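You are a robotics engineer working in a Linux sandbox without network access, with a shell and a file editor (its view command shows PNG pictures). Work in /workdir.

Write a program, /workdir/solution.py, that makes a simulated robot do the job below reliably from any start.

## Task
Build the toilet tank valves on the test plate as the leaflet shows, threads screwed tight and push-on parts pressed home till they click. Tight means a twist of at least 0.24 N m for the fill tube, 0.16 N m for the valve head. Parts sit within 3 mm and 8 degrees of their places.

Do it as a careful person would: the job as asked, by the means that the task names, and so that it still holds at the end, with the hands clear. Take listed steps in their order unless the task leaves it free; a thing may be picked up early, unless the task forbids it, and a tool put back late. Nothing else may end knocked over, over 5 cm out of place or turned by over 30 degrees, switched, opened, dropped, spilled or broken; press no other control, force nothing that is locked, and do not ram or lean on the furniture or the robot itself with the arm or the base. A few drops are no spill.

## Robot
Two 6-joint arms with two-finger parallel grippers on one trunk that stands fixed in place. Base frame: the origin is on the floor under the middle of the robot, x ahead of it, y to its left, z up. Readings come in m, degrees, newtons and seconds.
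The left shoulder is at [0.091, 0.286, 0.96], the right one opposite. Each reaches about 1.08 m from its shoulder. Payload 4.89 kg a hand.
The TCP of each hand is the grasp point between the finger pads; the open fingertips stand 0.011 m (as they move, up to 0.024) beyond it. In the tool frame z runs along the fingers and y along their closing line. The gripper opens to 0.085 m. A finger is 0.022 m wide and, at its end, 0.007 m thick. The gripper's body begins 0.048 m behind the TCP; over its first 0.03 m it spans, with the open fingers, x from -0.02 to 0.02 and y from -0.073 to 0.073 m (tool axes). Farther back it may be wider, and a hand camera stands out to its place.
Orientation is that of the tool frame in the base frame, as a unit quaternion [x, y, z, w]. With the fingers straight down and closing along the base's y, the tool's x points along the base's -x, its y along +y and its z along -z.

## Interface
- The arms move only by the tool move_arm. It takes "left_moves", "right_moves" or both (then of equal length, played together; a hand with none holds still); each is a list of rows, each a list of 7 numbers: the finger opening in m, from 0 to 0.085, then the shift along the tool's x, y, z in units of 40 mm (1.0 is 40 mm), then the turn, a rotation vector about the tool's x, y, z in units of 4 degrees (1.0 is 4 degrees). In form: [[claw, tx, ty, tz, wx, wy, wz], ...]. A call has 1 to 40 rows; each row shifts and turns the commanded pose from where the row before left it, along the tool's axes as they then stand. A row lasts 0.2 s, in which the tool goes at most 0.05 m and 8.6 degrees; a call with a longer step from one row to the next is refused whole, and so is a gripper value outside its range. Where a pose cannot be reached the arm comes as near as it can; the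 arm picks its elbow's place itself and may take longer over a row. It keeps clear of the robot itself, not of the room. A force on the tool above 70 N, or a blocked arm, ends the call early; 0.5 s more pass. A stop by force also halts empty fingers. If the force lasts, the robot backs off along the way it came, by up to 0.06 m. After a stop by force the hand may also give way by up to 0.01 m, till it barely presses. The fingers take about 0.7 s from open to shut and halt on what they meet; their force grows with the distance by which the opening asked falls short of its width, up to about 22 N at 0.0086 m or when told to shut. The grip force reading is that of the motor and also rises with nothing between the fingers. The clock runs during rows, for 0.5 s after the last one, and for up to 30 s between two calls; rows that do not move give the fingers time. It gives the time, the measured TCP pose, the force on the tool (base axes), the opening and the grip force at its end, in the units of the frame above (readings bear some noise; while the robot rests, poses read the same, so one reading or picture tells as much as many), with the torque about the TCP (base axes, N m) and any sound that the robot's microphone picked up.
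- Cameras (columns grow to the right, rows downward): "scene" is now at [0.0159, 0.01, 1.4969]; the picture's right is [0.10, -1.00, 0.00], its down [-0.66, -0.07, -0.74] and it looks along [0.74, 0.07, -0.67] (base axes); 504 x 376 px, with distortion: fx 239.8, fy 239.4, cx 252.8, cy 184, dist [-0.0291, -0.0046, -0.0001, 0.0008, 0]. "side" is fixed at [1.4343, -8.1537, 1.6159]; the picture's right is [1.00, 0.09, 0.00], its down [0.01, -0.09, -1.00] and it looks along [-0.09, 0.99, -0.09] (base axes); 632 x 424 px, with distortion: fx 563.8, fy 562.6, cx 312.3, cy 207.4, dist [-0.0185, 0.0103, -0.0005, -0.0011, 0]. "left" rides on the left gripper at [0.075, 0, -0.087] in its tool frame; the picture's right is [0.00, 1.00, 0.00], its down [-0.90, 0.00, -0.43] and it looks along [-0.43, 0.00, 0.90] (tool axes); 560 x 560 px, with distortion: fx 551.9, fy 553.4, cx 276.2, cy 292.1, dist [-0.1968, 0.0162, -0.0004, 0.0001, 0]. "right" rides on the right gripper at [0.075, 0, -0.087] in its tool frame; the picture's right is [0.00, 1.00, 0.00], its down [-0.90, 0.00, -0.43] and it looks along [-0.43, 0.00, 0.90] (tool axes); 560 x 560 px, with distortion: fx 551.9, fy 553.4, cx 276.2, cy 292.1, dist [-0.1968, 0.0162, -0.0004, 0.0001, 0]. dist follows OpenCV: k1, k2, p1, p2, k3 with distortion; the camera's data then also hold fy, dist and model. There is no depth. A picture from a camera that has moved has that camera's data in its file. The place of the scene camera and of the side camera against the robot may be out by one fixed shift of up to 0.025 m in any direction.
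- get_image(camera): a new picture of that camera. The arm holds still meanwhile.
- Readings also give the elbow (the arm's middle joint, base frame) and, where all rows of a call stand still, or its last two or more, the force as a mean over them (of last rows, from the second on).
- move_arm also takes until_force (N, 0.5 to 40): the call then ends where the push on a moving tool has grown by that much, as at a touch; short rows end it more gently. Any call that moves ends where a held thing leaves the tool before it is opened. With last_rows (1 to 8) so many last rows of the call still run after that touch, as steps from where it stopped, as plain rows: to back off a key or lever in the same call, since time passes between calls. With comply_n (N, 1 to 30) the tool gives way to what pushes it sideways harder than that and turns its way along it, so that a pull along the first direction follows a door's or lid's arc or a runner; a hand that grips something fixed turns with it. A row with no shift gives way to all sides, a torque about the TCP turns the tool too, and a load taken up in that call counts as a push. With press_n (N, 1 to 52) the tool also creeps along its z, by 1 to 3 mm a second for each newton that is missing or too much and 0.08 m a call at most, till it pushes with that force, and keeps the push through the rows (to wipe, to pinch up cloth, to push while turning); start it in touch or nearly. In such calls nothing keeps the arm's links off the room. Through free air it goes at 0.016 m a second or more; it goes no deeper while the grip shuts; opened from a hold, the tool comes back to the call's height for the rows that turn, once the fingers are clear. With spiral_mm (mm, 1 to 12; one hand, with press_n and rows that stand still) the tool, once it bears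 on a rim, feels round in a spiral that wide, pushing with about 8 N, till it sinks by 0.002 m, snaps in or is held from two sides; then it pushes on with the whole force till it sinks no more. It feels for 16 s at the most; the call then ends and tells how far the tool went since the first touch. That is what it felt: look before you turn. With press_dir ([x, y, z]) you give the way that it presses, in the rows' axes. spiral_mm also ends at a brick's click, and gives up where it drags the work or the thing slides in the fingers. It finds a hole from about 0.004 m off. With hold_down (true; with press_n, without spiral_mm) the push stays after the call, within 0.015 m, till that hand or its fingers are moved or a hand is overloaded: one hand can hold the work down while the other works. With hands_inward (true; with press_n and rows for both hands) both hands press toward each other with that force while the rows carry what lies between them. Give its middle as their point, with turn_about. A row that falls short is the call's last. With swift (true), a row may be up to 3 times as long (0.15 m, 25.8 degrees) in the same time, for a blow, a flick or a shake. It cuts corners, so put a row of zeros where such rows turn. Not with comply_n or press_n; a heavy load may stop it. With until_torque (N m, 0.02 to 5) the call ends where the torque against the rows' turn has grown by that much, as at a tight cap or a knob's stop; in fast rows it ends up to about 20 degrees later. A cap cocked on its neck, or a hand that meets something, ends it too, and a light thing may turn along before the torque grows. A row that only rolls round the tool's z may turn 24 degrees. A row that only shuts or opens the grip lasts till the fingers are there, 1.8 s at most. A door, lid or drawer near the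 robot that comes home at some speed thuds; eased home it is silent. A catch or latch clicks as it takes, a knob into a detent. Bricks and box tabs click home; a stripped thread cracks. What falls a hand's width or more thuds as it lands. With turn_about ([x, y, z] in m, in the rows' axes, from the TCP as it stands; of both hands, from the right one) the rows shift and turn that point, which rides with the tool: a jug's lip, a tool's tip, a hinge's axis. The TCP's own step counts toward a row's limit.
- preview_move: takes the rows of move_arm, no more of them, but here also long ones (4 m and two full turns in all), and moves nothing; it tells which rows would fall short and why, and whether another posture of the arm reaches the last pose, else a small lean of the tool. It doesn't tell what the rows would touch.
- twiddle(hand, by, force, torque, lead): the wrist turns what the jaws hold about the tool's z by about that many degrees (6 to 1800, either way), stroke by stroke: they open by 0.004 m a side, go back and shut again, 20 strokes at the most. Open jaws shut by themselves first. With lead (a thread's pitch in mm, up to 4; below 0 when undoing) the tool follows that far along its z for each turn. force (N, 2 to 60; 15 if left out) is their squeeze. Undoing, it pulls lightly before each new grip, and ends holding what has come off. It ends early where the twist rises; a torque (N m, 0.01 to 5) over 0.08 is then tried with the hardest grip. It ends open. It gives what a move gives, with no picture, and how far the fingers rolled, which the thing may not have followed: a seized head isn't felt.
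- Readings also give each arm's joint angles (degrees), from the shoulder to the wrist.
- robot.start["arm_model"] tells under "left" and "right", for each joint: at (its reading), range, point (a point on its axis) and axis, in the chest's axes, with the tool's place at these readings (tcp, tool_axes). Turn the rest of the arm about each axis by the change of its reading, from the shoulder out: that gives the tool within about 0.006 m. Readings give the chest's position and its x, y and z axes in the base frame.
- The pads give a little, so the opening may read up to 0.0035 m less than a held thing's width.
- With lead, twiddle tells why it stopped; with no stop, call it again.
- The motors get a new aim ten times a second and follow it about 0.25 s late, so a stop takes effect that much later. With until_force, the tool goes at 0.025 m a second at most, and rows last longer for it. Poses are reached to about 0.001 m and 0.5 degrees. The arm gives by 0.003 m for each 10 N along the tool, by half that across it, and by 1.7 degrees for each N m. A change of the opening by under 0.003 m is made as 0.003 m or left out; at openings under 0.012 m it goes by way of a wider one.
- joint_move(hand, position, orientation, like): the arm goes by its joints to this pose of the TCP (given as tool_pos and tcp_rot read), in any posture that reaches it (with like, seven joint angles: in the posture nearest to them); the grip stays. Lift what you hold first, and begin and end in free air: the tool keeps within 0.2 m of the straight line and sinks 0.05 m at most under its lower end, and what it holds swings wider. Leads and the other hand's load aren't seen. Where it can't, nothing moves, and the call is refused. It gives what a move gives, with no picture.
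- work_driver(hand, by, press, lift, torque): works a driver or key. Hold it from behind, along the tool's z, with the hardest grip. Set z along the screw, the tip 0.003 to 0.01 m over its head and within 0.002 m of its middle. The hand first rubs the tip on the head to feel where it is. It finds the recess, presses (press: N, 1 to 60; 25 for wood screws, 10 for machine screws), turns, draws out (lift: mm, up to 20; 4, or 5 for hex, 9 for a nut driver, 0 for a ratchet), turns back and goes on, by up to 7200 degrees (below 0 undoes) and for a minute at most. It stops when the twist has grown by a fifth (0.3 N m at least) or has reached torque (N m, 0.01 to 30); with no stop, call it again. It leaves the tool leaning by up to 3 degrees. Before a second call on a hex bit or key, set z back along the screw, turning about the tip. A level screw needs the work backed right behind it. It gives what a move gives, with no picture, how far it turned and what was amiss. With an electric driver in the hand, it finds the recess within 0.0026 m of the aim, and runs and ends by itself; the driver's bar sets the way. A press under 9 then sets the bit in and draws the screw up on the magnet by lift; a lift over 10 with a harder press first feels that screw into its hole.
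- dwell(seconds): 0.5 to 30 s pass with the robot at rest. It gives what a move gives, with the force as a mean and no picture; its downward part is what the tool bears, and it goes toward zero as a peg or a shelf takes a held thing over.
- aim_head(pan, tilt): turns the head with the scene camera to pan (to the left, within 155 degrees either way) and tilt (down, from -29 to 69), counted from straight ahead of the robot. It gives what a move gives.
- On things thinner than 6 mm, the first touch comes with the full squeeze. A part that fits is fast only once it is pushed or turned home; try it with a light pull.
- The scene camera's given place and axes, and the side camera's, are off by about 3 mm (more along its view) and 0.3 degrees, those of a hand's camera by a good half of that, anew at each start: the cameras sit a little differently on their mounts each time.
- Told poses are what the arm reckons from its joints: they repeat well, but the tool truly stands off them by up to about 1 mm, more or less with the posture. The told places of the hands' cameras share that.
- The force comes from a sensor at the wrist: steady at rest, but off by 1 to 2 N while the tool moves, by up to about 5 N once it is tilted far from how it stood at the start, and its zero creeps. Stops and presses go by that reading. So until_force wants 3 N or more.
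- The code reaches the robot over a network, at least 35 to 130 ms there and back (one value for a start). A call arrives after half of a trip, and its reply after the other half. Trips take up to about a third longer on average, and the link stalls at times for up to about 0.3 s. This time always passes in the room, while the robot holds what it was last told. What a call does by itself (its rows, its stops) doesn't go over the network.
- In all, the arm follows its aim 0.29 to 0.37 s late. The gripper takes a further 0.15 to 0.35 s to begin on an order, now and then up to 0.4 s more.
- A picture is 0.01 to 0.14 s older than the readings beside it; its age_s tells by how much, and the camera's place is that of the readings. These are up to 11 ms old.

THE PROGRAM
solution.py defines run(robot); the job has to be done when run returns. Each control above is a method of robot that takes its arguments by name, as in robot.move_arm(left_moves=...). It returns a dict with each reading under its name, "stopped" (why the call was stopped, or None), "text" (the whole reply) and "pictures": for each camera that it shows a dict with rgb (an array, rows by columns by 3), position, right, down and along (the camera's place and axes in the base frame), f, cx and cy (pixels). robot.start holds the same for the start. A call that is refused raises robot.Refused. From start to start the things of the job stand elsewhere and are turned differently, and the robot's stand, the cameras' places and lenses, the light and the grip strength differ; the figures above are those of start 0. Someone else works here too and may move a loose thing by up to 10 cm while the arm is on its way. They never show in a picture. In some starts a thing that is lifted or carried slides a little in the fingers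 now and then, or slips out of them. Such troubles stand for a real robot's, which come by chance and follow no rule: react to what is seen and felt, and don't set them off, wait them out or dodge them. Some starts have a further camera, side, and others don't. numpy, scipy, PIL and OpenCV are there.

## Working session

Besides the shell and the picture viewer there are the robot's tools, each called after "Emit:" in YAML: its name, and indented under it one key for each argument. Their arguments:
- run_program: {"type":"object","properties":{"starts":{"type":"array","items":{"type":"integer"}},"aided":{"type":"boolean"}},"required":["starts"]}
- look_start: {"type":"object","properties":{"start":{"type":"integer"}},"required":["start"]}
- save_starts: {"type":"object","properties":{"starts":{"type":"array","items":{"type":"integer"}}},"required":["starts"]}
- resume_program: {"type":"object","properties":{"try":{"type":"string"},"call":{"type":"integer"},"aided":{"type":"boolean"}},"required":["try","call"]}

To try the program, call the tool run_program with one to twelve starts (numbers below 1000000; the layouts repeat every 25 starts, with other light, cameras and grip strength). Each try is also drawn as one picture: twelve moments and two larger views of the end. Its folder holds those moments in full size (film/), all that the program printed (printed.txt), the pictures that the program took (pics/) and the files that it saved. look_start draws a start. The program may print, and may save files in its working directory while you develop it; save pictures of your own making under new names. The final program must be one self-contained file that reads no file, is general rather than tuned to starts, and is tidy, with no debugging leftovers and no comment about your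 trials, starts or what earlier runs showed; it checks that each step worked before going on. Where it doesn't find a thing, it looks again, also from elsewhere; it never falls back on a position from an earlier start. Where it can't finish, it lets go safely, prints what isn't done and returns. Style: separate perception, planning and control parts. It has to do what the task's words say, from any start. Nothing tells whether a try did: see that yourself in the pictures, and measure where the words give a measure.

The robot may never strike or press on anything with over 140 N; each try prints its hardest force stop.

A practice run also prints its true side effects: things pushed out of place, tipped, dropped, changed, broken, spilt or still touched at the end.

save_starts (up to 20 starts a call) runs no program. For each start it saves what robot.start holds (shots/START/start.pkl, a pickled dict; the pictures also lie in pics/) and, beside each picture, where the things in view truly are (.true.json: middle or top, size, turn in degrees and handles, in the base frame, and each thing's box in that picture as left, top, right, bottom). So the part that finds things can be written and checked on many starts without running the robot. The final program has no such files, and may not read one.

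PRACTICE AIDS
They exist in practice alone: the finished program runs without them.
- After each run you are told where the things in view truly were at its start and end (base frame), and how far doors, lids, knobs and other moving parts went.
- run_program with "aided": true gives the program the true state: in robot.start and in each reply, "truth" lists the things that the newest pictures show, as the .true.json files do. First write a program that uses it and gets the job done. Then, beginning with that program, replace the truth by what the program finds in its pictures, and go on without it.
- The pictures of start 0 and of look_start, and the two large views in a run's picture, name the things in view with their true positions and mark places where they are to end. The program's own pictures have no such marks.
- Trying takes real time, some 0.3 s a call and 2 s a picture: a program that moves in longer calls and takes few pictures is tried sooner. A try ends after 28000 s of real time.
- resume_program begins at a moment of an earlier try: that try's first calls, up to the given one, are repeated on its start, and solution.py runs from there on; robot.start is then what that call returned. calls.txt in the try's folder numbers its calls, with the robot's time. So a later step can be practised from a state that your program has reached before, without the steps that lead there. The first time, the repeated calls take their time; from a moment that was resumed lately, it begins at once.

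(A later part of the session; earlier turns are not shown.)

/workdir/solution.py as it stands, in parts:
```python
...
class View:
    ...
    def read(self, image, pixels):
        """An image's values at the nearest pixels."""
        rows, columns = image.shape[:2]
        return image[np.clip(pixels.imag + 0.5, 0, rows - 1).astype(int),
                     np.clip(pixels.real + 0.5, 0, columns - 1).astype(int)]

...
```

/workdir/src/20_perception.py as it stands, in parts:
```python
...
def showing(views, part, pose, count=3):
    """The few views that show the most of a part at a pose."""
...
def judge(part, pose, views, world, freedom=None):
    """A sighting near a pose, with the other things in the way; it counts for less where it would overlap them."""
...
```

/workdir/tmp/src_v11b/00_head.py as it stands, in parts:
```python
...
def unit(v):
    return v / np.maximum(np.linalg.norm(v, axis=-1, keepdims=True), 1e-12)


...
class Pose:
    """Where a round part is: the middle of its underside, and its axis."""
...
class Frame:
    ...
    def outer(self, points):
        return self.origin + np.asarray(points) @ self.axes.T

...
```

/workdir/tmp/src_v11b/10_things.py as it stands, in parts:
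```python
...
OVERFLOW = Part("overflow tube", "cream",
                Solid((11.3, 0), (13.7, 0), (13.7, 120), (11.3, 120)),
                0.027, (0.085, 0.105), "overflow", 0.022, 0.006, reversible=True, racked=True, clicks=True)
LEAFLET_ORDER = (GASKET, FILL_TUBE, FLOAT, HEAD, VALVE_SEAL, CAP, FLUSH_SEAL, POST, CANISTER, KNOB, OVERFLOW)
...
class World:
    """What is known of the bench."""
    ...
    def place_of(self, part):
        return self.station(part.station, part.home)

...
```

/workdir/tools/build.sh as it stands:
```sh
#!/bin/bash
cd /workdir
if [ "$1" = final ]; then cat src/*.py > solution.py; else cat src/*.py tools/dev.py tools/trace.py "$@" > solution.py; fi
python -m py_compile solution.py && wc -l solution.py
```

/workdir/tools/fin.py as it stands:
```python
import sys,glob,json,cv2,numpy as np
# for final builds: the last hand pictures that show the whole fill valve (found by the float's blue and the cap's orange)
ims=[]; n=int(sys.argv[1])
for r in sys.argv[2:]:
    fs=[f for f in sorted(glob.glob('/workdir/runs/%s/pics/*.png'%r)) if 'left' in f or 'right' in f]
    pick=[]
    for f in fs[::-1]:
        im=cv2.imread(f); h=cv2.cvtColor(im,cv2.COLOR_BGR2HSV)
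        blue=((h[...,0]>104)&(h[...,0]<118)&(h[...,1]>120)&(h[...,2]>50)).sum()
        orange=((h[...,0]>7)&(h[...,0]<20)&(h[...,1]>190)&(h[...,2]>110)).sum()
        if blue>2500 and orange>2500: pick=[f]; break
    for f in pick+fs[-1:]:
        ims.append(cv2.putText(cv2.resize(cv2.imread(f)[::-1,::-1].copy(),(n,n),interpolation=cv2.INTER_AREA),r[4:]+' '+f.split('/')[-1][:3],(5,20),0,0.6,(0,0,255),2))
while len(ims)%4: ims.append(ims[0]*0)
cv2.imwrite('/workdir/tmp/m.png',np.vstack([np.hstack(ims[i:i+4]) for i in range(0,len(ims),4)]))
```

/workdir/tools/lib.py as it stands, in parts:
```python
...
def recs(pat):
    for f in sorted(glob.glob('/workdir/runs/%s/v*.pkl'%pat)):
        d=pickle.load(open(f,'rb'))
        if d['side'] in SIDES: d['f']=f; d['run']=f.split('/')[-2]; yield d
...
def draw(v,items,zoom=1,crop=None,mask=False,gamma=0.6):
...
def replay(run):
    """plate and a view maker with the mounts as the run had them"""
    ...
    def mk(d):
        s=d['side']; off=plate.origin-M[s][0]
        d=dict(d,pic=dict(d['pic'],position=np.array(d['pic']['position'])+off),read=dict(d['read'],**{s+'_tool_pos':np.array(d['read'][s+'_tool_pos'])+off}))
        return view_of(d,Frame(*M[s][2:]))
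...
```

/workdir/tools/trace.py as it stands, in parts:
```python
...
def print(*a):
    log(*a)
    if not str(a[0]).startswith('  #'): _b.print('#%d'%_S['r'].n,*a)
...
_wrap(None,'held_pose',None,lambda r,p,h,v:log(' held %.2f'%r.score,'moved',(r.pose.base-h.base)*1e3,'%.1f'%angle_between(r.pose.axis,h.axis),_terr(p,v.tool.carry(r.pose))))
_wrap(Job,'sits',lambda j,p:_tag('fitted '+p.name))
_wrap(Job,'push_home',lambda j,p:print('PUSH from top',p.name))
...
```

View /workdir/tmp/m.png

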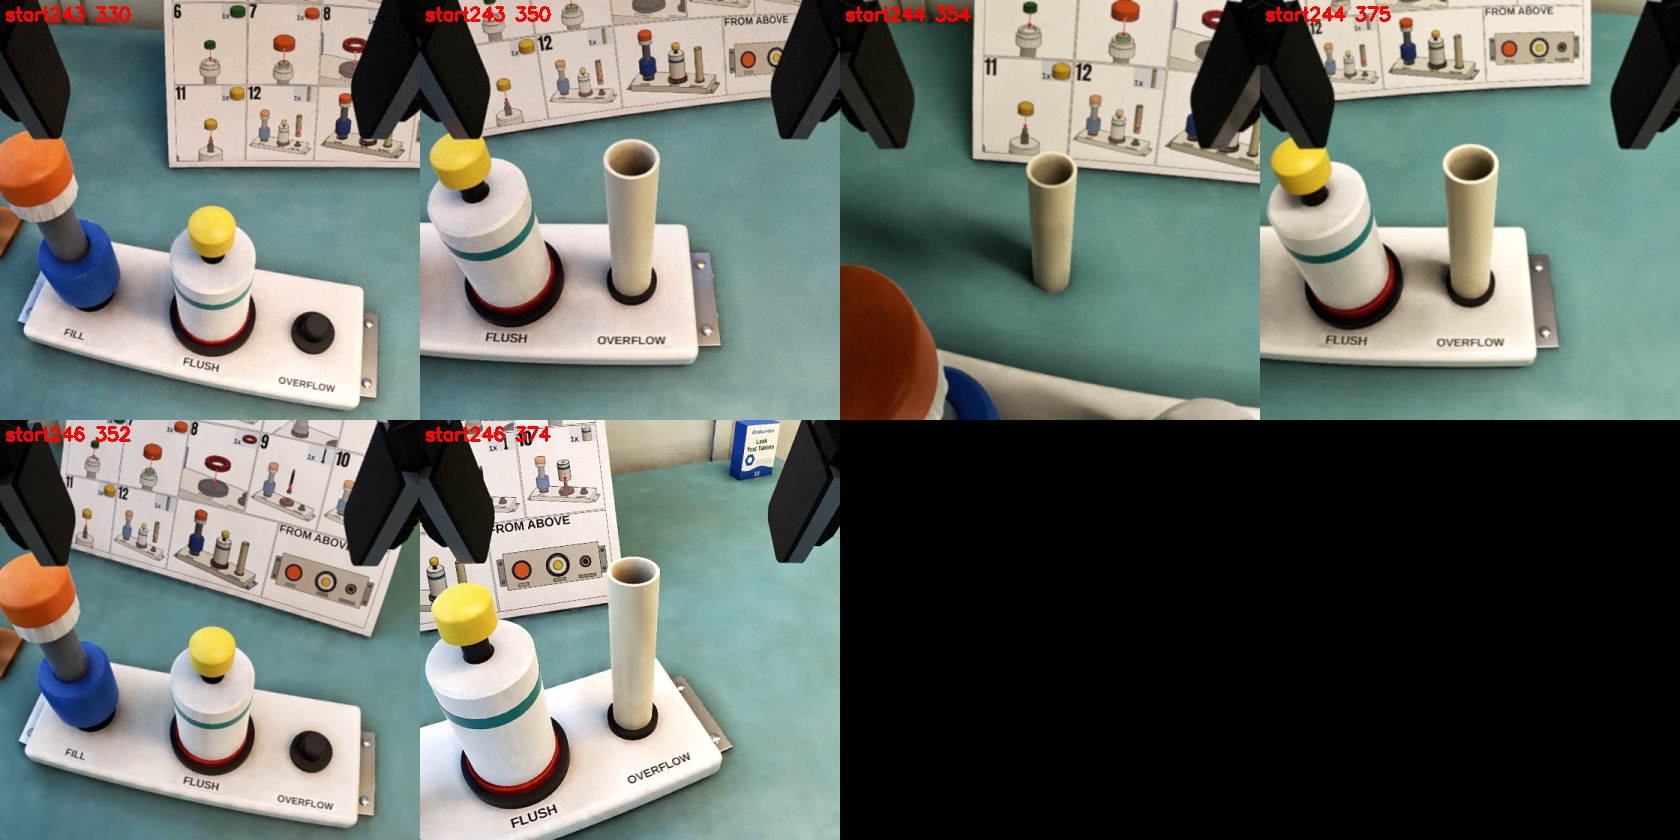

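```bash
cd /workdir; sed -i "s/_wrap(Job,'sits',lambda j,p:_tag/_wrap(Job,'sits',lambda j,p,**k:_tag/" tools/trace.py; grep -n "'sits'" tools/trace.py; tools/build.sh; python -c "import ast;ast.parse(open('solution.py').read())"
```

```text
44:_wrap(Job,'sits',lambda j,p,**k:_tag('fitted '+p.name))
2206 solution.py
```

Emit:
run_program:
  starts: [214,84,239,87,247,248]

```text
start 214: the program ran to its end; ended at 780 s after 280 calls; force stops 0; side effects: none; picture: runs/044_start214/film.png
truly, at the start (base frame, m): shank gasket middle [0.664, -0.024, 0.745], turned 120.0 degrees; float cup middle [0.941, 0.086, 0.764], turned 157.0 degrees; valve seal middle [0.717, -0.123, 0.746], turned -124.0 degrees; flush seal middle [0.672, -0.336, 0.745], turned 130.0 degrees; flush canister middle [0.935, -0.412, 0.782], turned 81.0 degrees; fill tube middle [0.654, 0.179, 0.756], turned 101.0 degrees; valve head middle [0.776, 0.17, 0.753], turned 131.0 degrees; valve cap middle [0.781, 0.3, 0.751], turned 48.0 degrees; guide post middle [0.87, 0.25, 0.81], turned -90.0 degrees; stop knob middle [0.844, -0.302, 0.749], turned -31.0 degrees; overflow tube middle [0.87, 0.18, 0.808], turned -90.0 degrees
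truly, at the end (base frame, m): shank gasket middle [0.819, 0.025, 0.771], turned 127.0 degrees; float cup middle [0.82, 0.024, 0.812], turned 104.0 degrees; valve seal middle [0.821, 0.025, 0.927], turned -113.0 degrees; flush seal middle [0.82, -0.086, 0.777], turned 160.0 degrees; flush canister middle [0.82, -0.085, 0.825], turned 99.0 degrees; fill tube middle [0.82, 0.025, 0.843], turned 148.0 degrees; valve head middle [0.82, 0.025, 0.912], turned 127.0 degrees; valve cap middle [0.82, 0.025, 0.928], turned 30.0 degrees; guide post middle [0.82, -0.085, 0.835], turned -113.0 degrees; stop knob middle [0.82, -0.085, 0.895], turned -17.0 degrees; overflow tube middle [0.82, -0.17, 0.832], turned -114.0 degrees
#252 PUSH from top stop knob
#280 END 780s

start 84: the program ran to its end; ended at 806 s after 287 calls; force stops 0; side effects: none; picture: runs/044_start84/film.png
truly, at the start (base frame, m): shank gasket middle [0.69, -0.221, 0.745], turned -127.0 degrees; float cup middle [0.699, 0.352, 0.764], turned -94.0 degrees; valve seal middle [0.689, -0.161, 0.746], turned -105.0 degrees; flush seal middle [0.692, -0.318, 0.745], turned -153.0 degrees; flush canister middle [0.932, -0.358, 0.782], turned 169.0 degrees; fill tube middle [0.688, -0.054, 0.756], turned -70.0 degrees; valve head middle [0.672, 0.067, 0.753], turned 14.0 degrees; valve cap middle [0.744, 0.271, 0.751], turned 78.0 degrees; guide post middle [0.87, 0.15, 0.81], turned -90.0 degrees; stop knob middle [0.772, -0.434, 0.749], turned 168.0 degrees; overflow tube middle [0.87, 0.08, 0.808], turned -90.0 degrees
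truly, at the end (base frame, m): shank gasket middle [0.819, -0.075, 0.771], turned -124.0 degrees; float cup middle [0.82, -0.076, 0.812], turned -129.0 degrees; valve seal middle [0.821, -0.075, 0.927], turned -100.0 degrees; flush seal middle [0.82, -0.185, 0.777], turned -128.0 degrees; flush canister middle [0.819, -0.185, 0.825], turned -179.0 degrees; fill tube middle [0.82, -0.075, 0.843], turned -172.0 degrees; valve head middle [0.82, -0.075, 0.912], turned 2.0 degrees; valve cap middle [0.82, -0.075, 0.928], turned 47.0 degrees; guide post middle [0.82, -0.185, 0.835], turned -120.0 degrees; stop knob middle [0.82, -0.185, 0.895], turned -174.0 degrees; overflow tube middle [0.82, -0.27, 0.832], turned -114.0 degrees
#38 shank gasket: it is no longer where it was
#261 PUSH from top stop knob
#287 END 806s

start 239: the program ran to its end; ended at 792 s after 280 calls; force stops 0; side effects: none; picture: runs/044_start239/film.png
truly, at the start (base frame, m): shank gasket middle [0.664, -0.024, 0.745], turned 120.0 degrees; float cup middle [0.941, 0.086, 0.764], turned 157.0 degrees; valve seal middle [0.717, -0.123, 0.746], turned -124.0 degrees; flush seal middle [0.672, -0.336, 0.745], turned 130.0 degrees; flush canister middle [0.935, -0.412, 0.782], turned 81.0 degrees; fill tube middle [0.654, 0.179, 0.756], turned 101.0 degrees; valve head middle [0.776, 0.17, 0.753], turned 131.0 degrees; valve cap middle [0.781, 0.3, 0.751], turned 48.0 degrees; guide post middle [0.87, 0.25, 0.81], turned -90.0 degrees; stop knob middle [0.844, -0.302, 0.749], turned -31.0 degrees; overflow tube middle [0.87, 0.18, 0.808], turned -90.0 degrees
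truly, at the end (base frame, m): shank gasket middle [0.82, 0.026, 0.771], turned 131.0 degrees; float cup middle [0.819, 0.025, 0.812], turned 106.0 degrees; flush seal middle [0.82, -0.085, 0.777], turned 161.0 degrees; flush canister middle [0.82, -0.086, 0.825], turned 100.0 degrees; fill tube middle [0.82, 0.025, 0.843], turned 149.0 degrees; valve head middle [0.82, 0.025, 0.912], turned 128.0 degrees; valve cap middle [0.82, 0.025, 0.928], turned 30.0 degrees; guide post middle [0.82, -0.085, 0.835], turned -102.0 degrees; stop knob middle [0.82, -0.085, 0.895], turned -15.0 degrees; overflow tube middle [0.82, -0.17, 0.832], turned -114.0 degrees
#252 PUSH from top stop knob
#280 END 792s

start 87: the program ran to its end; ended at 812 s after 287 calls; force stops 0; side effects: none; picture: runs/044_start87/film.png
truly, at the start (base frame, m): shank gasket middle [0.949, 0.099, 0.745], turned 80.0 degrees; float cup middle [0.792, 0.276, 0.764], turned 150.0 degrees; valve seal middle [0.964, 0.434, 0.746], turned 114.0 degrees; flush seal middle [0.677, -0.144, 0.745], turned 175.0 degrees; flush canister middle [0.865, -0.326, 0.782], turned -176.0 degrees; fill tube middle [0.67, 0.277, 0.756], turned -137.0 degrees; valve head middle [0.728, 0.167, 0.753], turned 86.0 degrees; valve cap middle [0.725, 0.402, 0.751], turned -124.0 degrees; guide post middle [0.87, 0.3, 0.81], turned -90.0 degrees; stop knob middle [0.759, -0.335, 0.749], turned 67.0 degrees; overflow tube middle [0.87, 0.23, 0.808], turned -90.0 degrees
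truly, at the end (base frame, m): shank gasket middle [0.819, 0.075, 0.771], turned 73.0 degrees; float cup middle [0.819, 0.076, 0.812], turned 139.0 degrees; valve seal middle [0.82, 0.076, 0.927], turned 83.0 degrees; flush seal middle [0.819, -0.034, 0.777], turned -179.0 degrees; flush canister middle [0.82, -0.034, 0.825], turned -159.0 degrees; fill tube middle [0.82, 0.075, 0.843], turned -76.0 degrees; valve head middle [0.82, 0.075, 0.912], turned 87.0 degrees; valve cap middle [0.82, 0.075, 0.928], turned -155.0 degrees; guide post middle [0.82, -0.035, 0.835], turned -138.0 degrees; stop knob middle [0.82, -0.035, 0.895], turned 73.0 degrees; overflow tube middle [0.82, -0.12, 0.832], turned -114.0 degrees
#238 stop knob: the fingers did not close on it
#287 END 812s

start 247: the program ran to its end; ended at 802 s after 291 calls; force stops 0; side effects: none; picture: runs/044_start247/film.png
truly, at the start (base frame, m): shank gasket middle [0.638, -0.057, 0.745], turned -84.0 degrees; float cup middle [1.036, 0.176, 0.764], turned -174.0 degrees; valve seal middle [0.633, 0.006, 0.746], turned -34.0 degrees; flush seal middle [0.727, -0.072, 0.745], turned 100.0 degrees; flush canister middle [0.84, -0.308, 0.782], turned 34.0 degrees; fill tube middle [0.73, 0.337, 0.756], turned -148.0 degrees; valve head middle [0.716, 0.111, 0.753], turned 148.0 degrees; valve cap middle [0.716, 0.211, 0.751], turned 15.0 degrees; guide post middle [0.87, 0.25, 0.81], turned -90.0 degrees; stop knob middle [0.918, -0.138, 0.749], turned 144.0 degrees; overflow tube middle [0.87, 0.18, 0.808], turned -90.0 degrees
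truly, at the end (base frame, m): shank gasket middle [0.819, 0.025, 0.771], turned -75.0 degrees; float cup middle [0.82, 0.024, 0.812], turned -157.0 degrees; valve seal middle [0.82, 0.025, 0.927], turned -29.0 degrees; flush seal middle [0.82, -0.086, 0.777], turned 113.0 degrees; flush canister middle [0.82, -0.085, 0.825], turned 46.0 degrees; fill tube middle [0.82, 0.025, 0.843], turned 57.0 degrees; valve head middle [0.82, 0.025, 0.912], turned 147.0 degrees; valve cap middle [0.82, 0.025, 0.928], turned 3.0 degrees; guide post middle [0.82, -0.085, 0.835], turned -102.0 degrees; stop knob middle [0.82, -0.085, 0.895], turned 141.0 degrees; overflow tube middle [0.82, -0.17, 0.832], turned -115.0 degrees
#92 float cup: it is no longer where it was
#291 END 802s

start 248: the program ran to its end; ended at 1001 s after 336 calls; force stops 0; side effects: none; picture: runs/044_start248/film.png
truly, at the start (base frame, m): shank gasket middle [0.952, -0.067, 0.745], turned 0.0 degrees; float cup middle [0.7, -0.243, 0.764], turned -159.0 degrees; valve seal middle [0.729, 0.192, 0.746], turned 111.0 degrees; flush seal middle [0.683, -0.455, 0.745], turned -166.0 degrees; flush canister middle [0.804, -0.418, 0.782], turned -90.0 degrees; fill tube middle [0.683, 0.069, 0.756], turned -101.0 degrees; valve head middle [0.766, 0.032, 0.753], turned 99.0 degrees; valve cap middle [0.664, -0.058, 0.751], turned 145.0 degrees; guide post middle [0.87, 0.15, 0.81], turned -90.0 degrees; stop knob middle [0.681, -0.381, 0.749], turned 91.0 degrees; overflow tube middle [0.87, 0.08, 0.808], turned -90.0 degrees
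truly, at the end (base frame, m): 
#259 overflow tube: it left the fingers
#336 END 1001s
```

```bash
cd /workdir; python tools/sum.py '044*' | cut -c1-260; sed -n '/find overflow/,$p' runs/044_start248/log.txt | cut -c1-190; grep -n -A14 "find stop knob" runs/044_start87/log.txt | cut -c1-190 | head -50; grep -A22 "find stop knob" runs/044_start214/log.txt | cut -c1-190; python tools/fin.py 420 044_start248 044_start87
```

```text
044_start214 ['PUSH from top stop knob']
044_start239 ['PUSH from top stop knob']
044_start247 ['fill tube58 held 0.48 0.6 0.1 0.7 0.2', 'valve seal142 held 0.48 -0.1 -0.  -0.1 0.0']
044_start84 ['PUSH from top stop knob']
== find overflow tube #249
 locate 0.76 1 (array([ 50. , 249.6, -18. ]), array([  0.,   0., 100.])) 
 found 1 views score 0.76 [ 50.  249.6 -18. ] [  0.   0. 100.] 
 take right tilt 20 h 105 x 0 d 12 open 43 spot None cost 0.3
  #255 730s r 10 {'until_force': 6} [0.8652, 0.0781, 0.8634] F [-0.4, 0.9, 0.8] Tz -0.01 w 0.0432 0.1  
  #257 733s r 7 {'until_force': 12} [0.8651, 0.0782, 0.8935] F [-0.8, 0.2, 0.0] Tz 0.0 w 0.0272 32.9  
 held 0.78 moved [-0.2 -0.   0.2] 0.1 
  #259 735s r 20  [0.9078, 0.0046, 0.9363] F [-0.8, 0.5, 0.4] Tz -0.02 w 0.0 27.1 row 5 (right hand): the held thing left the tool 
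overflow tube: it left the fingers
== find overflow tube #261
 locate 0.37 1 (array([-59.5, 129.3,  17.9]), array([ 22.7, -92.5,  30.4])) 
 locate 0.17 2 (array([-59.7, 129.1,  17.8]), array([ 22.9, -92.4,  30.5])) 
 locate 0.53 2 (array([-61.8, -93.6,  17.3]), array([99.8,  5.2,  4.2])) 
  #271 775s r 3 {'until_force': 8} [0.8454, -0.24, 0.9473] F [0.5, -0.1, 0.2] Tz 0.04 w 0.0851 0.1  
 locate 0.29 3 (array([-61.8, -94. ,  16.9]), array([99.7,  5.3,  4.6])) 
  #274 790s r 2 {'until_force': 8} [0.7425, -0.0926, 0.9587] F [0.6, -0.2, 0.7] Tz 0.04 w 0.0851 0.1  
 locate 0.42 1 (array([-49.3, 131.7,  19.1]), array([ -4.6, -99. ,  13.4])) 
 locate 0.15 2 (array([-49.4, 131.7,  19.2]), array([ -4.6, -99. ,  13.3])) 
 locate 0.52 2 (array([ 56.9, -86. ,  21.7]), array([-99.8,  -5.2,  -3. ])) 
  #281 819s r 2 {'until_force': 8} [0.8445, -0.2389, 0.9479] F [0.5, 0.2, 0.1] Tz 0.02 w 0.0851 0.1  
 locate 0.26 3 (array([ 57.4, -87.2,  21.9]), array([-99.7,  -5.8,  -4.6])) 
 locate 0.50 1 (array([-55.3,  22.9,  15.6]), array([ 1.2, 93.6, 35.1])) 
 locate 0.26 2 (array([-56.3,  22.8,  15.9]), array([ 1.3, 93.7, 35. ])) 
 locate 0.59 2 (array([ -60. , -101.2,   16.7]), array([99.8,  4.8,  4.2])) 
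  #294 872s r 3 {'until_force': 8} [0.8468, -0.2481, 0.9468] F [0.7, 0.1, 0.2] Tz 0.03 w 0.0851 0.1  
 locate 0.30 3 (array([ 44.5, -16.8,   9.3]), array([  5.4, -90.7,  41.8])) 
  #297 886s r 3 {'until_force': 8} [0.7341, -0.1016, 0.9404] F [0.4, 0.2, 0.1] Tz 0.03 w 0.0851 0.2  
 locate 0.41 1 (array([-48.2,  13.5,  14. ]), array([  0.2, 100. ,  -0.8])) 
 locate 0.20 2 (array([-47.7,  13.6,  13. ]), array([ -0.1, 100. ,  -0. ])) 
 locate 0.26 2 (array([-49.6,  15.4,  15.8]), array([  0.2, 100. ,  -1. ])) 
 locate 0.47 1 (array([ 33.5, 302.7, -13.1]), array([ -0.6, 100. ,   1.3])) 
 locate 0.35 2 (array([ 34.4, 303. , -15.2]), array([ -0.4, 100. ,   0.8])) 
 locate 0.36 3 (array([ 34.6, 303.1, -15.9]), array([  0. , 100. ,  -0.2])) 
 locate 0.69 1 (array([225.9, 263.7, -11.3]), array([-98.1,  19.4,   0.4])) 
 locate 0.65 2 (array([227.3, 263.2, -12.1]), array([-98.1,  19.3,   0.1])) 
 found 2 views score 0.65 [227.3 263.2 -12.1] [-98.1  19.3   0.1] 
 take left tilt -50 h 105 x 0 d 6 open 43 spot None cost 1.1
  #317 955s l 4 {'until_force': 8} [0.9316, 0.1156, 0.8082] F [-1.1, -2.5, 0.0] Tz 0.27 w 0.0429 0.1  
  #320 959s l 9 {'until_force': 6} [0.9314, 0.1158, 0.7675] F [-0.9, -2.5, 0.2] Tz 0.27 w 0.0429 0.1  
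  #322 963s l 7 {'until_force': 12} [0.9307, 0.1159, 0.7975] F [-1.0, -2.8, -1.3] Tz 0.27 w 0.0275 34.3  
 held 0.92 moved [-0.1  0.1 -0.1] 0.1 
  #325 974s l 2 {'until_force': 8} [0.8063, -0.2678, 0.9156] F [-1.5, -2.9, -1.0] Tz 0.35 w 0.0275 33.9  
 held 0.92 moved [-0.4 -0.1 -0.2] 0.1 
  #328 978s l 15 {'until_force': 4} [0.8066, -0.2681, 0.8912] F [-1.0, -2.8, 0.4] Tz 0.35 w 0.0275 33.9 row 13 (left hand): FORCE 
 inserted [-0.5 -0.6  1.4]
  #329 980s l 5 {'press_n': 15} [0.8063, -0.2682, 0.8908] F [-3.6, -0.9, 14.0] Tz 0.38 w 0.0275 33.5  
  #330 982s l 5 {'press_n': 21} [0.8062, -0.2683, 0.8898] F [-0.3, -2.2, 20.3] Tz 0.35 w 0.0275 33.7  ['heard: snap']
  #334 995s l 1 {'until_force': 8} [0.7595, -0.2275, 0.9591] F [-0.3, -1.8, 0.1] Tz 0.11 w 0.0851 0.0  
 seated 0.82 [ 0.  0. -0.] 
END 1001s
137:== find stop knob #230
138- locate 1.00 1 (array([ -60.3, -315.6,  -26. ]), array([ -0.,  -0., 100.])) 
139- found 1 views score 1.00 [ -60.3 -315.6  -26. ] [ -0.  -0. 100.] 
140- take right tilt 0 h 2 x 0 d 0 open 44 spot None cost 0.0
141-  #234 711s r 4 {'until_force': 8} [0.759, -0.3348, 0.798] F [0.6, 0.3, 1.5] Tz 0.02 w 0.0444 0.0  
142-  #237 714s r 7 {'until_force': 6} [0.7596, -0.3347, 0.7647] F [0.1, 0.7, 1.3] Tz 0.0 w 0.0444 0.0  
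143-stop knob: the fingers did not close on it
144:== find stop knob #240
145- locate 0.92 1 (array([-142.3, -350.2,  -26. ]), array([ -0.,  -0., 100.])) 
146- locate 0.93 2 (array([-142.1, -350. ,  -26. ]), array([ -0.,  -0., 100.])) 
147- found 2 views score 0.93 [-142.1 -350.   -26. ] [ -0.  -0. 100.] 
148- take right tilt 0 h 2 x 0 d 0 open 44 spot None cost 0.0
149-  #246 734s r 4 {'until_force': 8} [0.6777, -0.3692, 0.7985] F [0.6, 0.1, 1.7] Tz 0.03 w 0.0444 0.0  
150-  #249 738s r 7 {'until_force': 6} [0.6782, -0.3692, 0.7654] F [0.6, 0.4, 1.5] Tz 0.02 w 0.0444 0.0  
151-  #251 742s r 7 {'until_force': 12} [0.6784, -0.3692, 0.7956] F [1.0, 0.7, 1.1] Tz 0.0 w 0.0275 24.5  
152- held 1.00 moved [0.4 0.1 0.3] 0.0 
153-  #254 749s r 2 {'until_force': 8} [0.8208, -0.0331, 0.9329] F [0.5, 0.1, 1.7] Tz 0.02 w 0.0275 25.1  
154- held 0.96 moved [ 0.1 -0.   0.2] 0.0 
155-  #257 752s r 14 {'until_force': 4} [0.821, -0.0335, 0.9212] F [0.4, 0.0, 1.9] Tz 0.02 w 0.0275 24.5 row 7 (right hand): FORCE 
156-SPIRAL stop knob [-0.1  0.1 10.4]
157-  #258 755s r 5 {'press_n': 8, 'spiral_mm': 5} [0.8211, -0.0341, 0.9121] F [0.5, -0.4, 3.4] Tz 0.01 w 0.0275 24.6 row 5 (right hand): it sank and bears again, or is held from two sides [
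158-  #259 756s r 7 {'until_force': 4} [0.821, -0.0341, 0.9121] F [0.8, 0.1, 3.1] Tz 0.01 w 0.0275 24.6 row 3 (right hand): FORCE 
== find stop knob #231
 locate 0.94 1 (array([  23.6, -231.7,  -26. ]), array([  0.,   0., 100.])) 
 found 1 views score 0.96 [  23.6 -231.7  -26. ] [  0.   0. 100.] 
 take right tilt 0 h 2 x 0 d 0 open 44 spot None cost 0.0
  #235 698s r 4 {'until_force': 8} [0.8441, -0.3024, 0.7982] F [0.1, -0.7, 0.0] Tz 0.01 w 0.0443 0.0  
  #238 701s r 7 {'until_force': 6} [0.8443, -0.302, 0.7649] F [0.3, -0.3, 0.0] Tz -0.01 w 0.0443 0.0  
  #240 705s r 7 {'until_force': 12} [0.8442, -0.302, 0.7949] F [0.1, -0.2, -0.5] Tz -0.03 w 0.0281 22.7  
 held 1.00 moved [0.4 0.1 0.3] 0.0 
  #243 710s r 2 {'until_force': 8} [0.8209, -0.0848, 0.9323] F [0.0, -0.7, -0.2] Tz 0.0 w 0.0281 22.7  
 held 0.99 moved [-0.   0.   0.1] 0.0 
  #246 715s r 14 {'until_force': 4} [0.8206, -0.0856, 0.9115] F [0.2, -0.1, 1.1] Tz 0.01 w 0.0281 22.5 row 12 (right hand): FORCE 
 inserted [-0.3 -0.   1.2]
  #247 716s r 5 {'press_n': 15} [0.8208, -0.0853, 0.9111] F [-2.0, -0.9, 14.3] Tz 0.01 w 0.0281 23.2  
  #248 718s r 5 {'press_n': 21} [0.8213, -0.0851, 0.906] F [-0.2, 0.3, 15.9] Tz 0.01 w 0.0275 23.4  
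 seated 0.92 [0.1 0.  1.6] 
PUSH from top stop knob
  #254 728s r 14 {'until_force': 4} [0.8209, -0.0856, 0.9295] F [-0.4, -0.7, 1.3] Tz 0.02 w 0.0 13.2 row 11 (right hand): FORCE 
  #255 730s r 5 {'press_n': 22} [0.8204, -0.0856, 0.9281] F [-4.7, -2.0, 19.8] Tz 0.0 w 0.0 13.1  ['heard: snap']
 seated 0.88 [-0.1  0.2 -0.6] 
== find overflow tube #258
 locate 0.96 1 (array([ 50.2, 250.3, -18. ]), array([  0.,   0., 100.])) 
 found 1 views score 0.96 [ 50.2 250.3 -18. ] [  0.   0. 100.] 
 take left tilt 20 h 105 x 0 d 12 open 43 spot None cost 0.3
```

View /workdir/tmp/m.png

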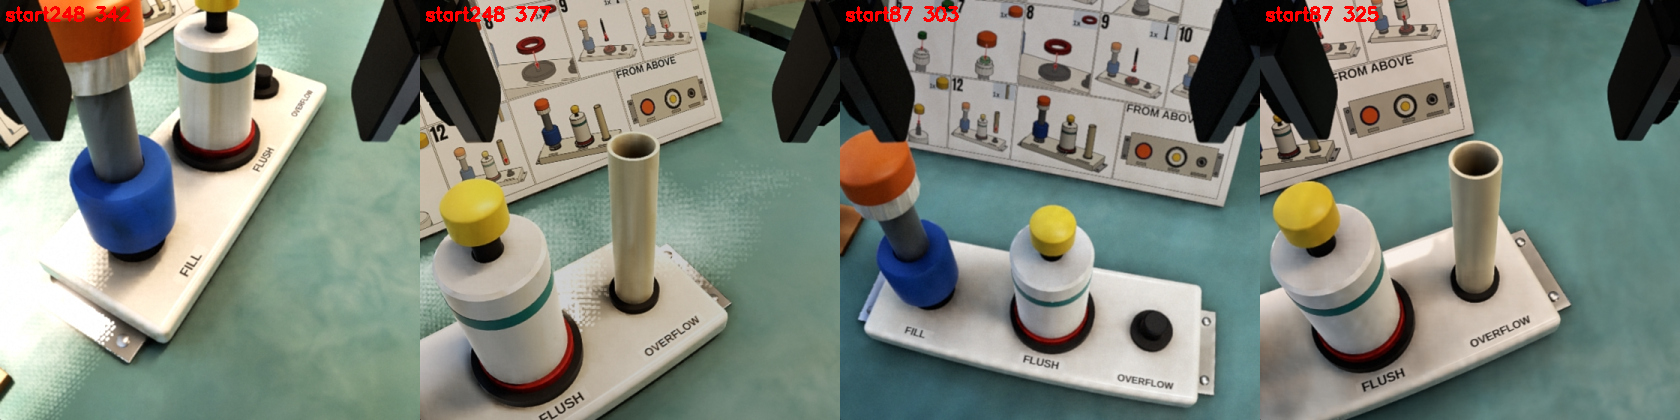

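```bash
cd /workdir; cat tools/t45.py | head -40; cat tools/lib.py | head -70; cat tools/dev.py | head -60; ls runs/044_start248 | head -20
```

```text
from lib import *
def samples(pat):
    for f in sorted(glob.glob('/workdir/runs/%s/samples.pk'%pat)):
        run=f.split('/')[-2]; plate,mk=replay(run); ds=list(recs(run))
        for s in pickle.load(open(f,'rb')):
            vs=[d for d in ds if d['tag']=='close '+s['name'] and int(d['f'][-7:-4])<=s['n']][-s['views']:]
            nxt=[d for d in ds if int(d['f'][-7:-4])>s['n']][:2]
            yield run,s,PARTS[s['name']],Pose(s['base'],s['axis']),[mk(d) for d in vs],[mk(d) for d in nxt if d['tag'].startswith(('hover','lifted'))],plate
if __name__=='__main__':
    rows=[]
    for run,s,part,pose,vs,nx,plate in samples(sys.argv[1]):
        if abs(pose.axis[2])>0.99: continue
        ims=[draw(v,it,2,(part.middle(pose),45),gamma=0.8) for v in vs[:2] for it in ([],[(part.solid,pose)])]
        while len(ims)<4: ims.append(ims[0]*0)
        cv2.putText(ims[0],'%s %d t%.0f'%(run[-3:],s['n'],angle_between(pose.axis,UP)),(3,14),0,0.5,(0,0,255),1)
        rows.append(np.hstack(ims))
    if len(rows)%2: rows.append(rows[0]*0)
    cv2.imwrite('/workdir/tmp/m.png',np.vstack([np.hstack(rows[i:i+2]) for i in range(0,len(rows),2)]))
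import sys,glob,pickle,os,time,json
sys.path.insert(0,'/workdir/tools')
from mont import mont
exec(''.join(open('/workdir/'+f).read() for f in ['src/00_head.py','src/10_things.py','src/20_perception.py','src/30_planning.py','tools/dev.py']))
np.set_printoptions(suppress=True,linewidth=200,precision=2)
PARTS={p.name:p for p in LEAFLET_ORDER}
def recs(pat):
    for f in sorted(glob.glob('/workdir/runs/%s/v*.pkl'%pat)):
        d=pickle.load(open(f,'rb'))
        if d['side'] in SIDES: d['f']=f; d['run']=f.split('/')[-2]; yield d
def view_of(d,mount=None):
    p=dict(d['pic']); p['rgb']=cv2.imread(d['f'][:-3]+'png')[...,::-1].copy(); r=d['read']; s=d['side']
    return View(p,Frame(np.array(r[s+'_tool_pos'],float),Rotation.from_quat(r[s+'_tcp_rot']).as_matrix()),r[s+'_width'],mount)
def draw(v,items,zoom=1,crop=None,mask=False,gamma=0.6):
    im=((v.rgb[...,::-1]/255.)**gamma*255).astype(np.uint8).copy()
    if mask: im[~v.free]=im[~v.free]//2+np.array([0,0,90],np.uint8)
    c0=0
    if crop is not None:
        c=v.project(crop[0]); r=crop[1]; c0=complex(int(c.real)-r,int(c.imag)-r)
        im=cv2.warpAffine(im,np.array([[1,0,-c0.real],[0,1,-c0.imag]]),(2*r,2*r))
    im=cv2.resize(im,None,fx=zoom,fy=zoom,interpolation=cv2.INTER_CUBIC)
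    for solid,pose in items:
        P,T,S=seen_outline(v,solid,pose)
        for q in v.project(P):
            q=(q-c0+0.5+0.5j)*zoom-0.5-0.5j; cv2.circle(im,(int(round(q.real*8)),int(round(q.imag*8))),10,(255,0,255),-1,cv2.LINE_AA,3)
    return im[::-1,::-1].copy()
def true_plate(run):
    for d in recs(run):
        t=d['truth'].get('guide post')
        if t:
            p=t['centre']; hd=t['yaw']+90; return fixture(fixture([p[0],p[1],0.74],hd).outer([-0.05,-0.32,0.026]),hd)
def start_views(s):
    st=pickle.load(open('/workdir/shots/%d/start.pkl'%s,'rb'))
    return {k:View(st['pictures'][k],Frame(np.array(st[k+'_tool_pos'],float),Rotation.from_quat(st[k+'_tcp_rot']).as_matrix()),st[k+'_width']) for k in SIDES}
def start_truth(s):
    T={}
    for f in glob.glob(f'/workdir/shots/{s}/pics/*.true.json'):
        for t in json.load(open(f))['things']: T[t['name']]=t
    return T
def replay(run):
    """plate and a view maker with the mounts as the run had them"""
    import re
    cache='/workdir/runs/%s/mounts.pk'%run
    if not os.path.exists(cache):
        log=open('/workdir/runs/%s/log.txt'%run).read(); ms=re.findall(r'calibrate \S+ \[(.*?)\] (\S+) \[(.*?)\]',log)
        ds=[d for d in recs(run) if d['tag']=='plate']; M={}
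        for side,m in (('right',ms[0]),('left',ms[-1])):
            p,mt,_=calibrate([view_of(d) for d in ds if d['side']==side],fixture(np.array(m[0].split(),float)/1e3,float(m[1])))
            M[side]=(p.origin,p.axes,mt.origin,mt.axes)
        pickle.dump(M,open(cache,'wb'))
    M=pickle.load(open(cache,'rb')); plate=Frame(*M['right'][:2])
    def mk(d):
        s=d['side']; off=plate.origin-M[s][0]
        d=dict(d,pic=dict(d['pic'],position=np.array(d['pic']['position'])+off),read=dict(d['read'],**{s+'_tool_pos':np.array(d['read'][s+'_tool_pos'])+off}))
        return view_of(d,Frame(*M[s][2:]))
    return plate,mk
import pickle as _pk, time as _time
class Spy:
    """logs calls, keeps the truth"""
    def __init__(s,robot,quiet=False):
        s._r=robot; s.start=robot.start; s.Refused=robot.Refused; s.truth={}; s.last=robot.start; s.n=0; s.quiet=quiet; s.tag=''
        s._tr(robot.start)
    def _tr(s,r):
        s.now={t['name']:t for t in r.get('truth',[])}; s.truth.update(s.now)
    def __getattr__(s,name):
        def call(**kw):
            s.n+=1
            r=getattr(s._r,name)(**kw)
            if name=='get_image':
                s._tr(r)
                p=dict(r['pictures'][kw['camera']]); rgb=p.pop('rgb')
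                cv2.imwrite('v%03d.png'%s.n,rgb[...,::-1])
                _pk.dump({'pic':p,'side':kw['camera'],'read':{k:v for k,v in s.last.items() if k not in('pictures','truth','text')},'truth':s.now,'tag':s.tag},open('v%03d.pkl'%s.n,'wb'))
                return r
            if 'time' not in r: return r
            s.last=r
            side=kw.get('hand') or ('left' if 'left_moves' in kw else 'right')
            extra=[l for l in r['text'].split('\n') if not l.startswith(('time','left_','right_','chest','head pan','left joints','right joints','stopped')) and l!=r['stopped']]
            opts={k:v for k,v in kw.items() if not k.endswith('_moves') and k not in('hand','press_dir')}
            if (not s.quiet or opts or r['stopped'] or extra) and (s.quiet!=2 or name=='twiddle' or extra or (r['stopped'] and 'until_force' not in kw)):
                print('  #%d %.0fs'%(s.n,r['time']),side[0],len(kw.get(side+'_moves',[])),opts or '',r[side+'_tool_pos'],'F',r[side+'_ft_force'],'Tz',r[side+'_torque'][2],'w',r[side+'_width'],r[side+'_gripper_force'],(r['stopped'] or '').replace('the force on the tool changed by as much as was asked','FORCE').replace('stopped in ','').split('; the commanded')[0][:160],extra or '')
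            return r
        return call
def true_pose(t,part):
    c=np.array(t['centre'],float); tl=np.radians(t['tilt']); ax=level(float(t['yaw']))*np.sin(tl)+UP*np.cos(tl)
    if t['tilt']<1: c[2]=t['foot_top_z'][0]+part.height/2
    return Pose(c-ax*part.height/2,ax)
def true_world(T):
    p=np.array(T['guide post']['centre']); o=np.array(T['overflow tube']['centre'])
    hd=T['guide post']['yaw']+90; rack=fixture([p[0],p[1],0.74],hd)
    w=World(fixture(rack.outer([-0.05,-0.32,0.026]),hd),rack)
    w.leaflet=fixture(w.plate.outer([0.24,-0.1,-0.026]),hd)
    w.surveyed=w.calibrated=True
    for part in LEAFLET_ORDER: w.poses[part]=true_pose(T[part.name],part)
    return w
calls.txt
film
film.png
log.txt
pics
printed.txt
solution.py
v003.pkl
v003.png
v006.pkl
v006.png
v008.pkl
v008.png
v011.pkl
v011.png
v014.pkl
v014.png
v016.pkl
v016.png
v018.pkl
```

```bash
cd /workdir; cat > tools/t55.py <<'E'
from lib import *
run='044_start248'; plate,mk=replay(run); ds=[d for d in recs(run) if int(d['f'][-7:-4])>259]
w=World(plate); w.surveyed=w.calibrated=True; w.fitted=list(LEAFLET_ORDER[:-1]); w.fallen.add(OVERFLOW)
for p in w.fitted: w.poses[p]=w.place_of(p)
def P(b,a): return Pose(plate.outer(np.array(b)/1e3),unit(np.array(a,float)))
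C={'A':P([-61.8,-93.6,17.3],[99.8,5.2,4.2]),'C':P([-60,-101.2,16.7],[99.8,4.8,4.2]),'T':P([227.3,263.2,-12.1],[-98.1,19.3,0.1])}
ims=[]
for d in ds[:19]:
    v=mk(d); n=d['f'][-7:-4]
    print(n,d['side'],{k:('%.2f'%judge(OVERFLOW,p,[v],w).score if showing([v],OVERFLOW,p) else '-') for k,p in C.items()})
    ims.append(cv2.putText(cv2.resize(draw(v,[(OVERFLOW.solid,C[k]) for k in 'CT'],gamma=1),(336,336),interpolation=cv2.INTER_AREA),n,(5,20),0,0.6,(0,0,255),2))
ims.append(ims[0]*0)
cv2.imwrite('/workdir/tmp/m.png',np.vstack([np.hstack(ims[i:i+5]) for i in range(0,20,5)]))
E
python tools/t55.py
```

```text
263 right {'A': '-', 'C': '-', 'T': '0.63'}
265 right {'A': '-', 'C': '-', 'T': '0.97'}
267 right {'A': '-', 'C': '-', 'T': '-'}
269 right {'A': '0.54', 'C': '0.17', 'T': '-'}
272 right {'A': '0.15', 'C': '0.13', 'T': '-'}
275 right {'A': '-', 'C': '-', 'T': '0.92'}
277 right {'A': '-', 'C': '-', 'T': '-'}
279 right {'A': '0.52', 'C': '0.14', 'T': '-'}
282 right {'A': '0.14', 'C': '0.12', 'T': '-'}
284 right {'A': '0.10', 'C': '0.03', 'T': '-'}
286 right {'A': '0.20', 'C': '0.24', 'T': '-'}
288 right {'A': '-', 'C': '-', 'T': '1.00'}
290 right {'A': '-', 'C': '-', 'T': '-'}
292 right {'A': '0.51', 'C': '0.31', 'T': '-'}
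295 right {'A': '0.14', 'C': '0.21', 'T': '-'}
298 right {'A': '-', 'C': '-', 'T': '0.81'}
300 right {'A': '-', 'C': '-', 'T': '-'}
302 right {'A': '0.47', 'C': '0.14', 'T': '-'}
305 left {'A': '-', 'C': '-', 'T': '0.59'}
```

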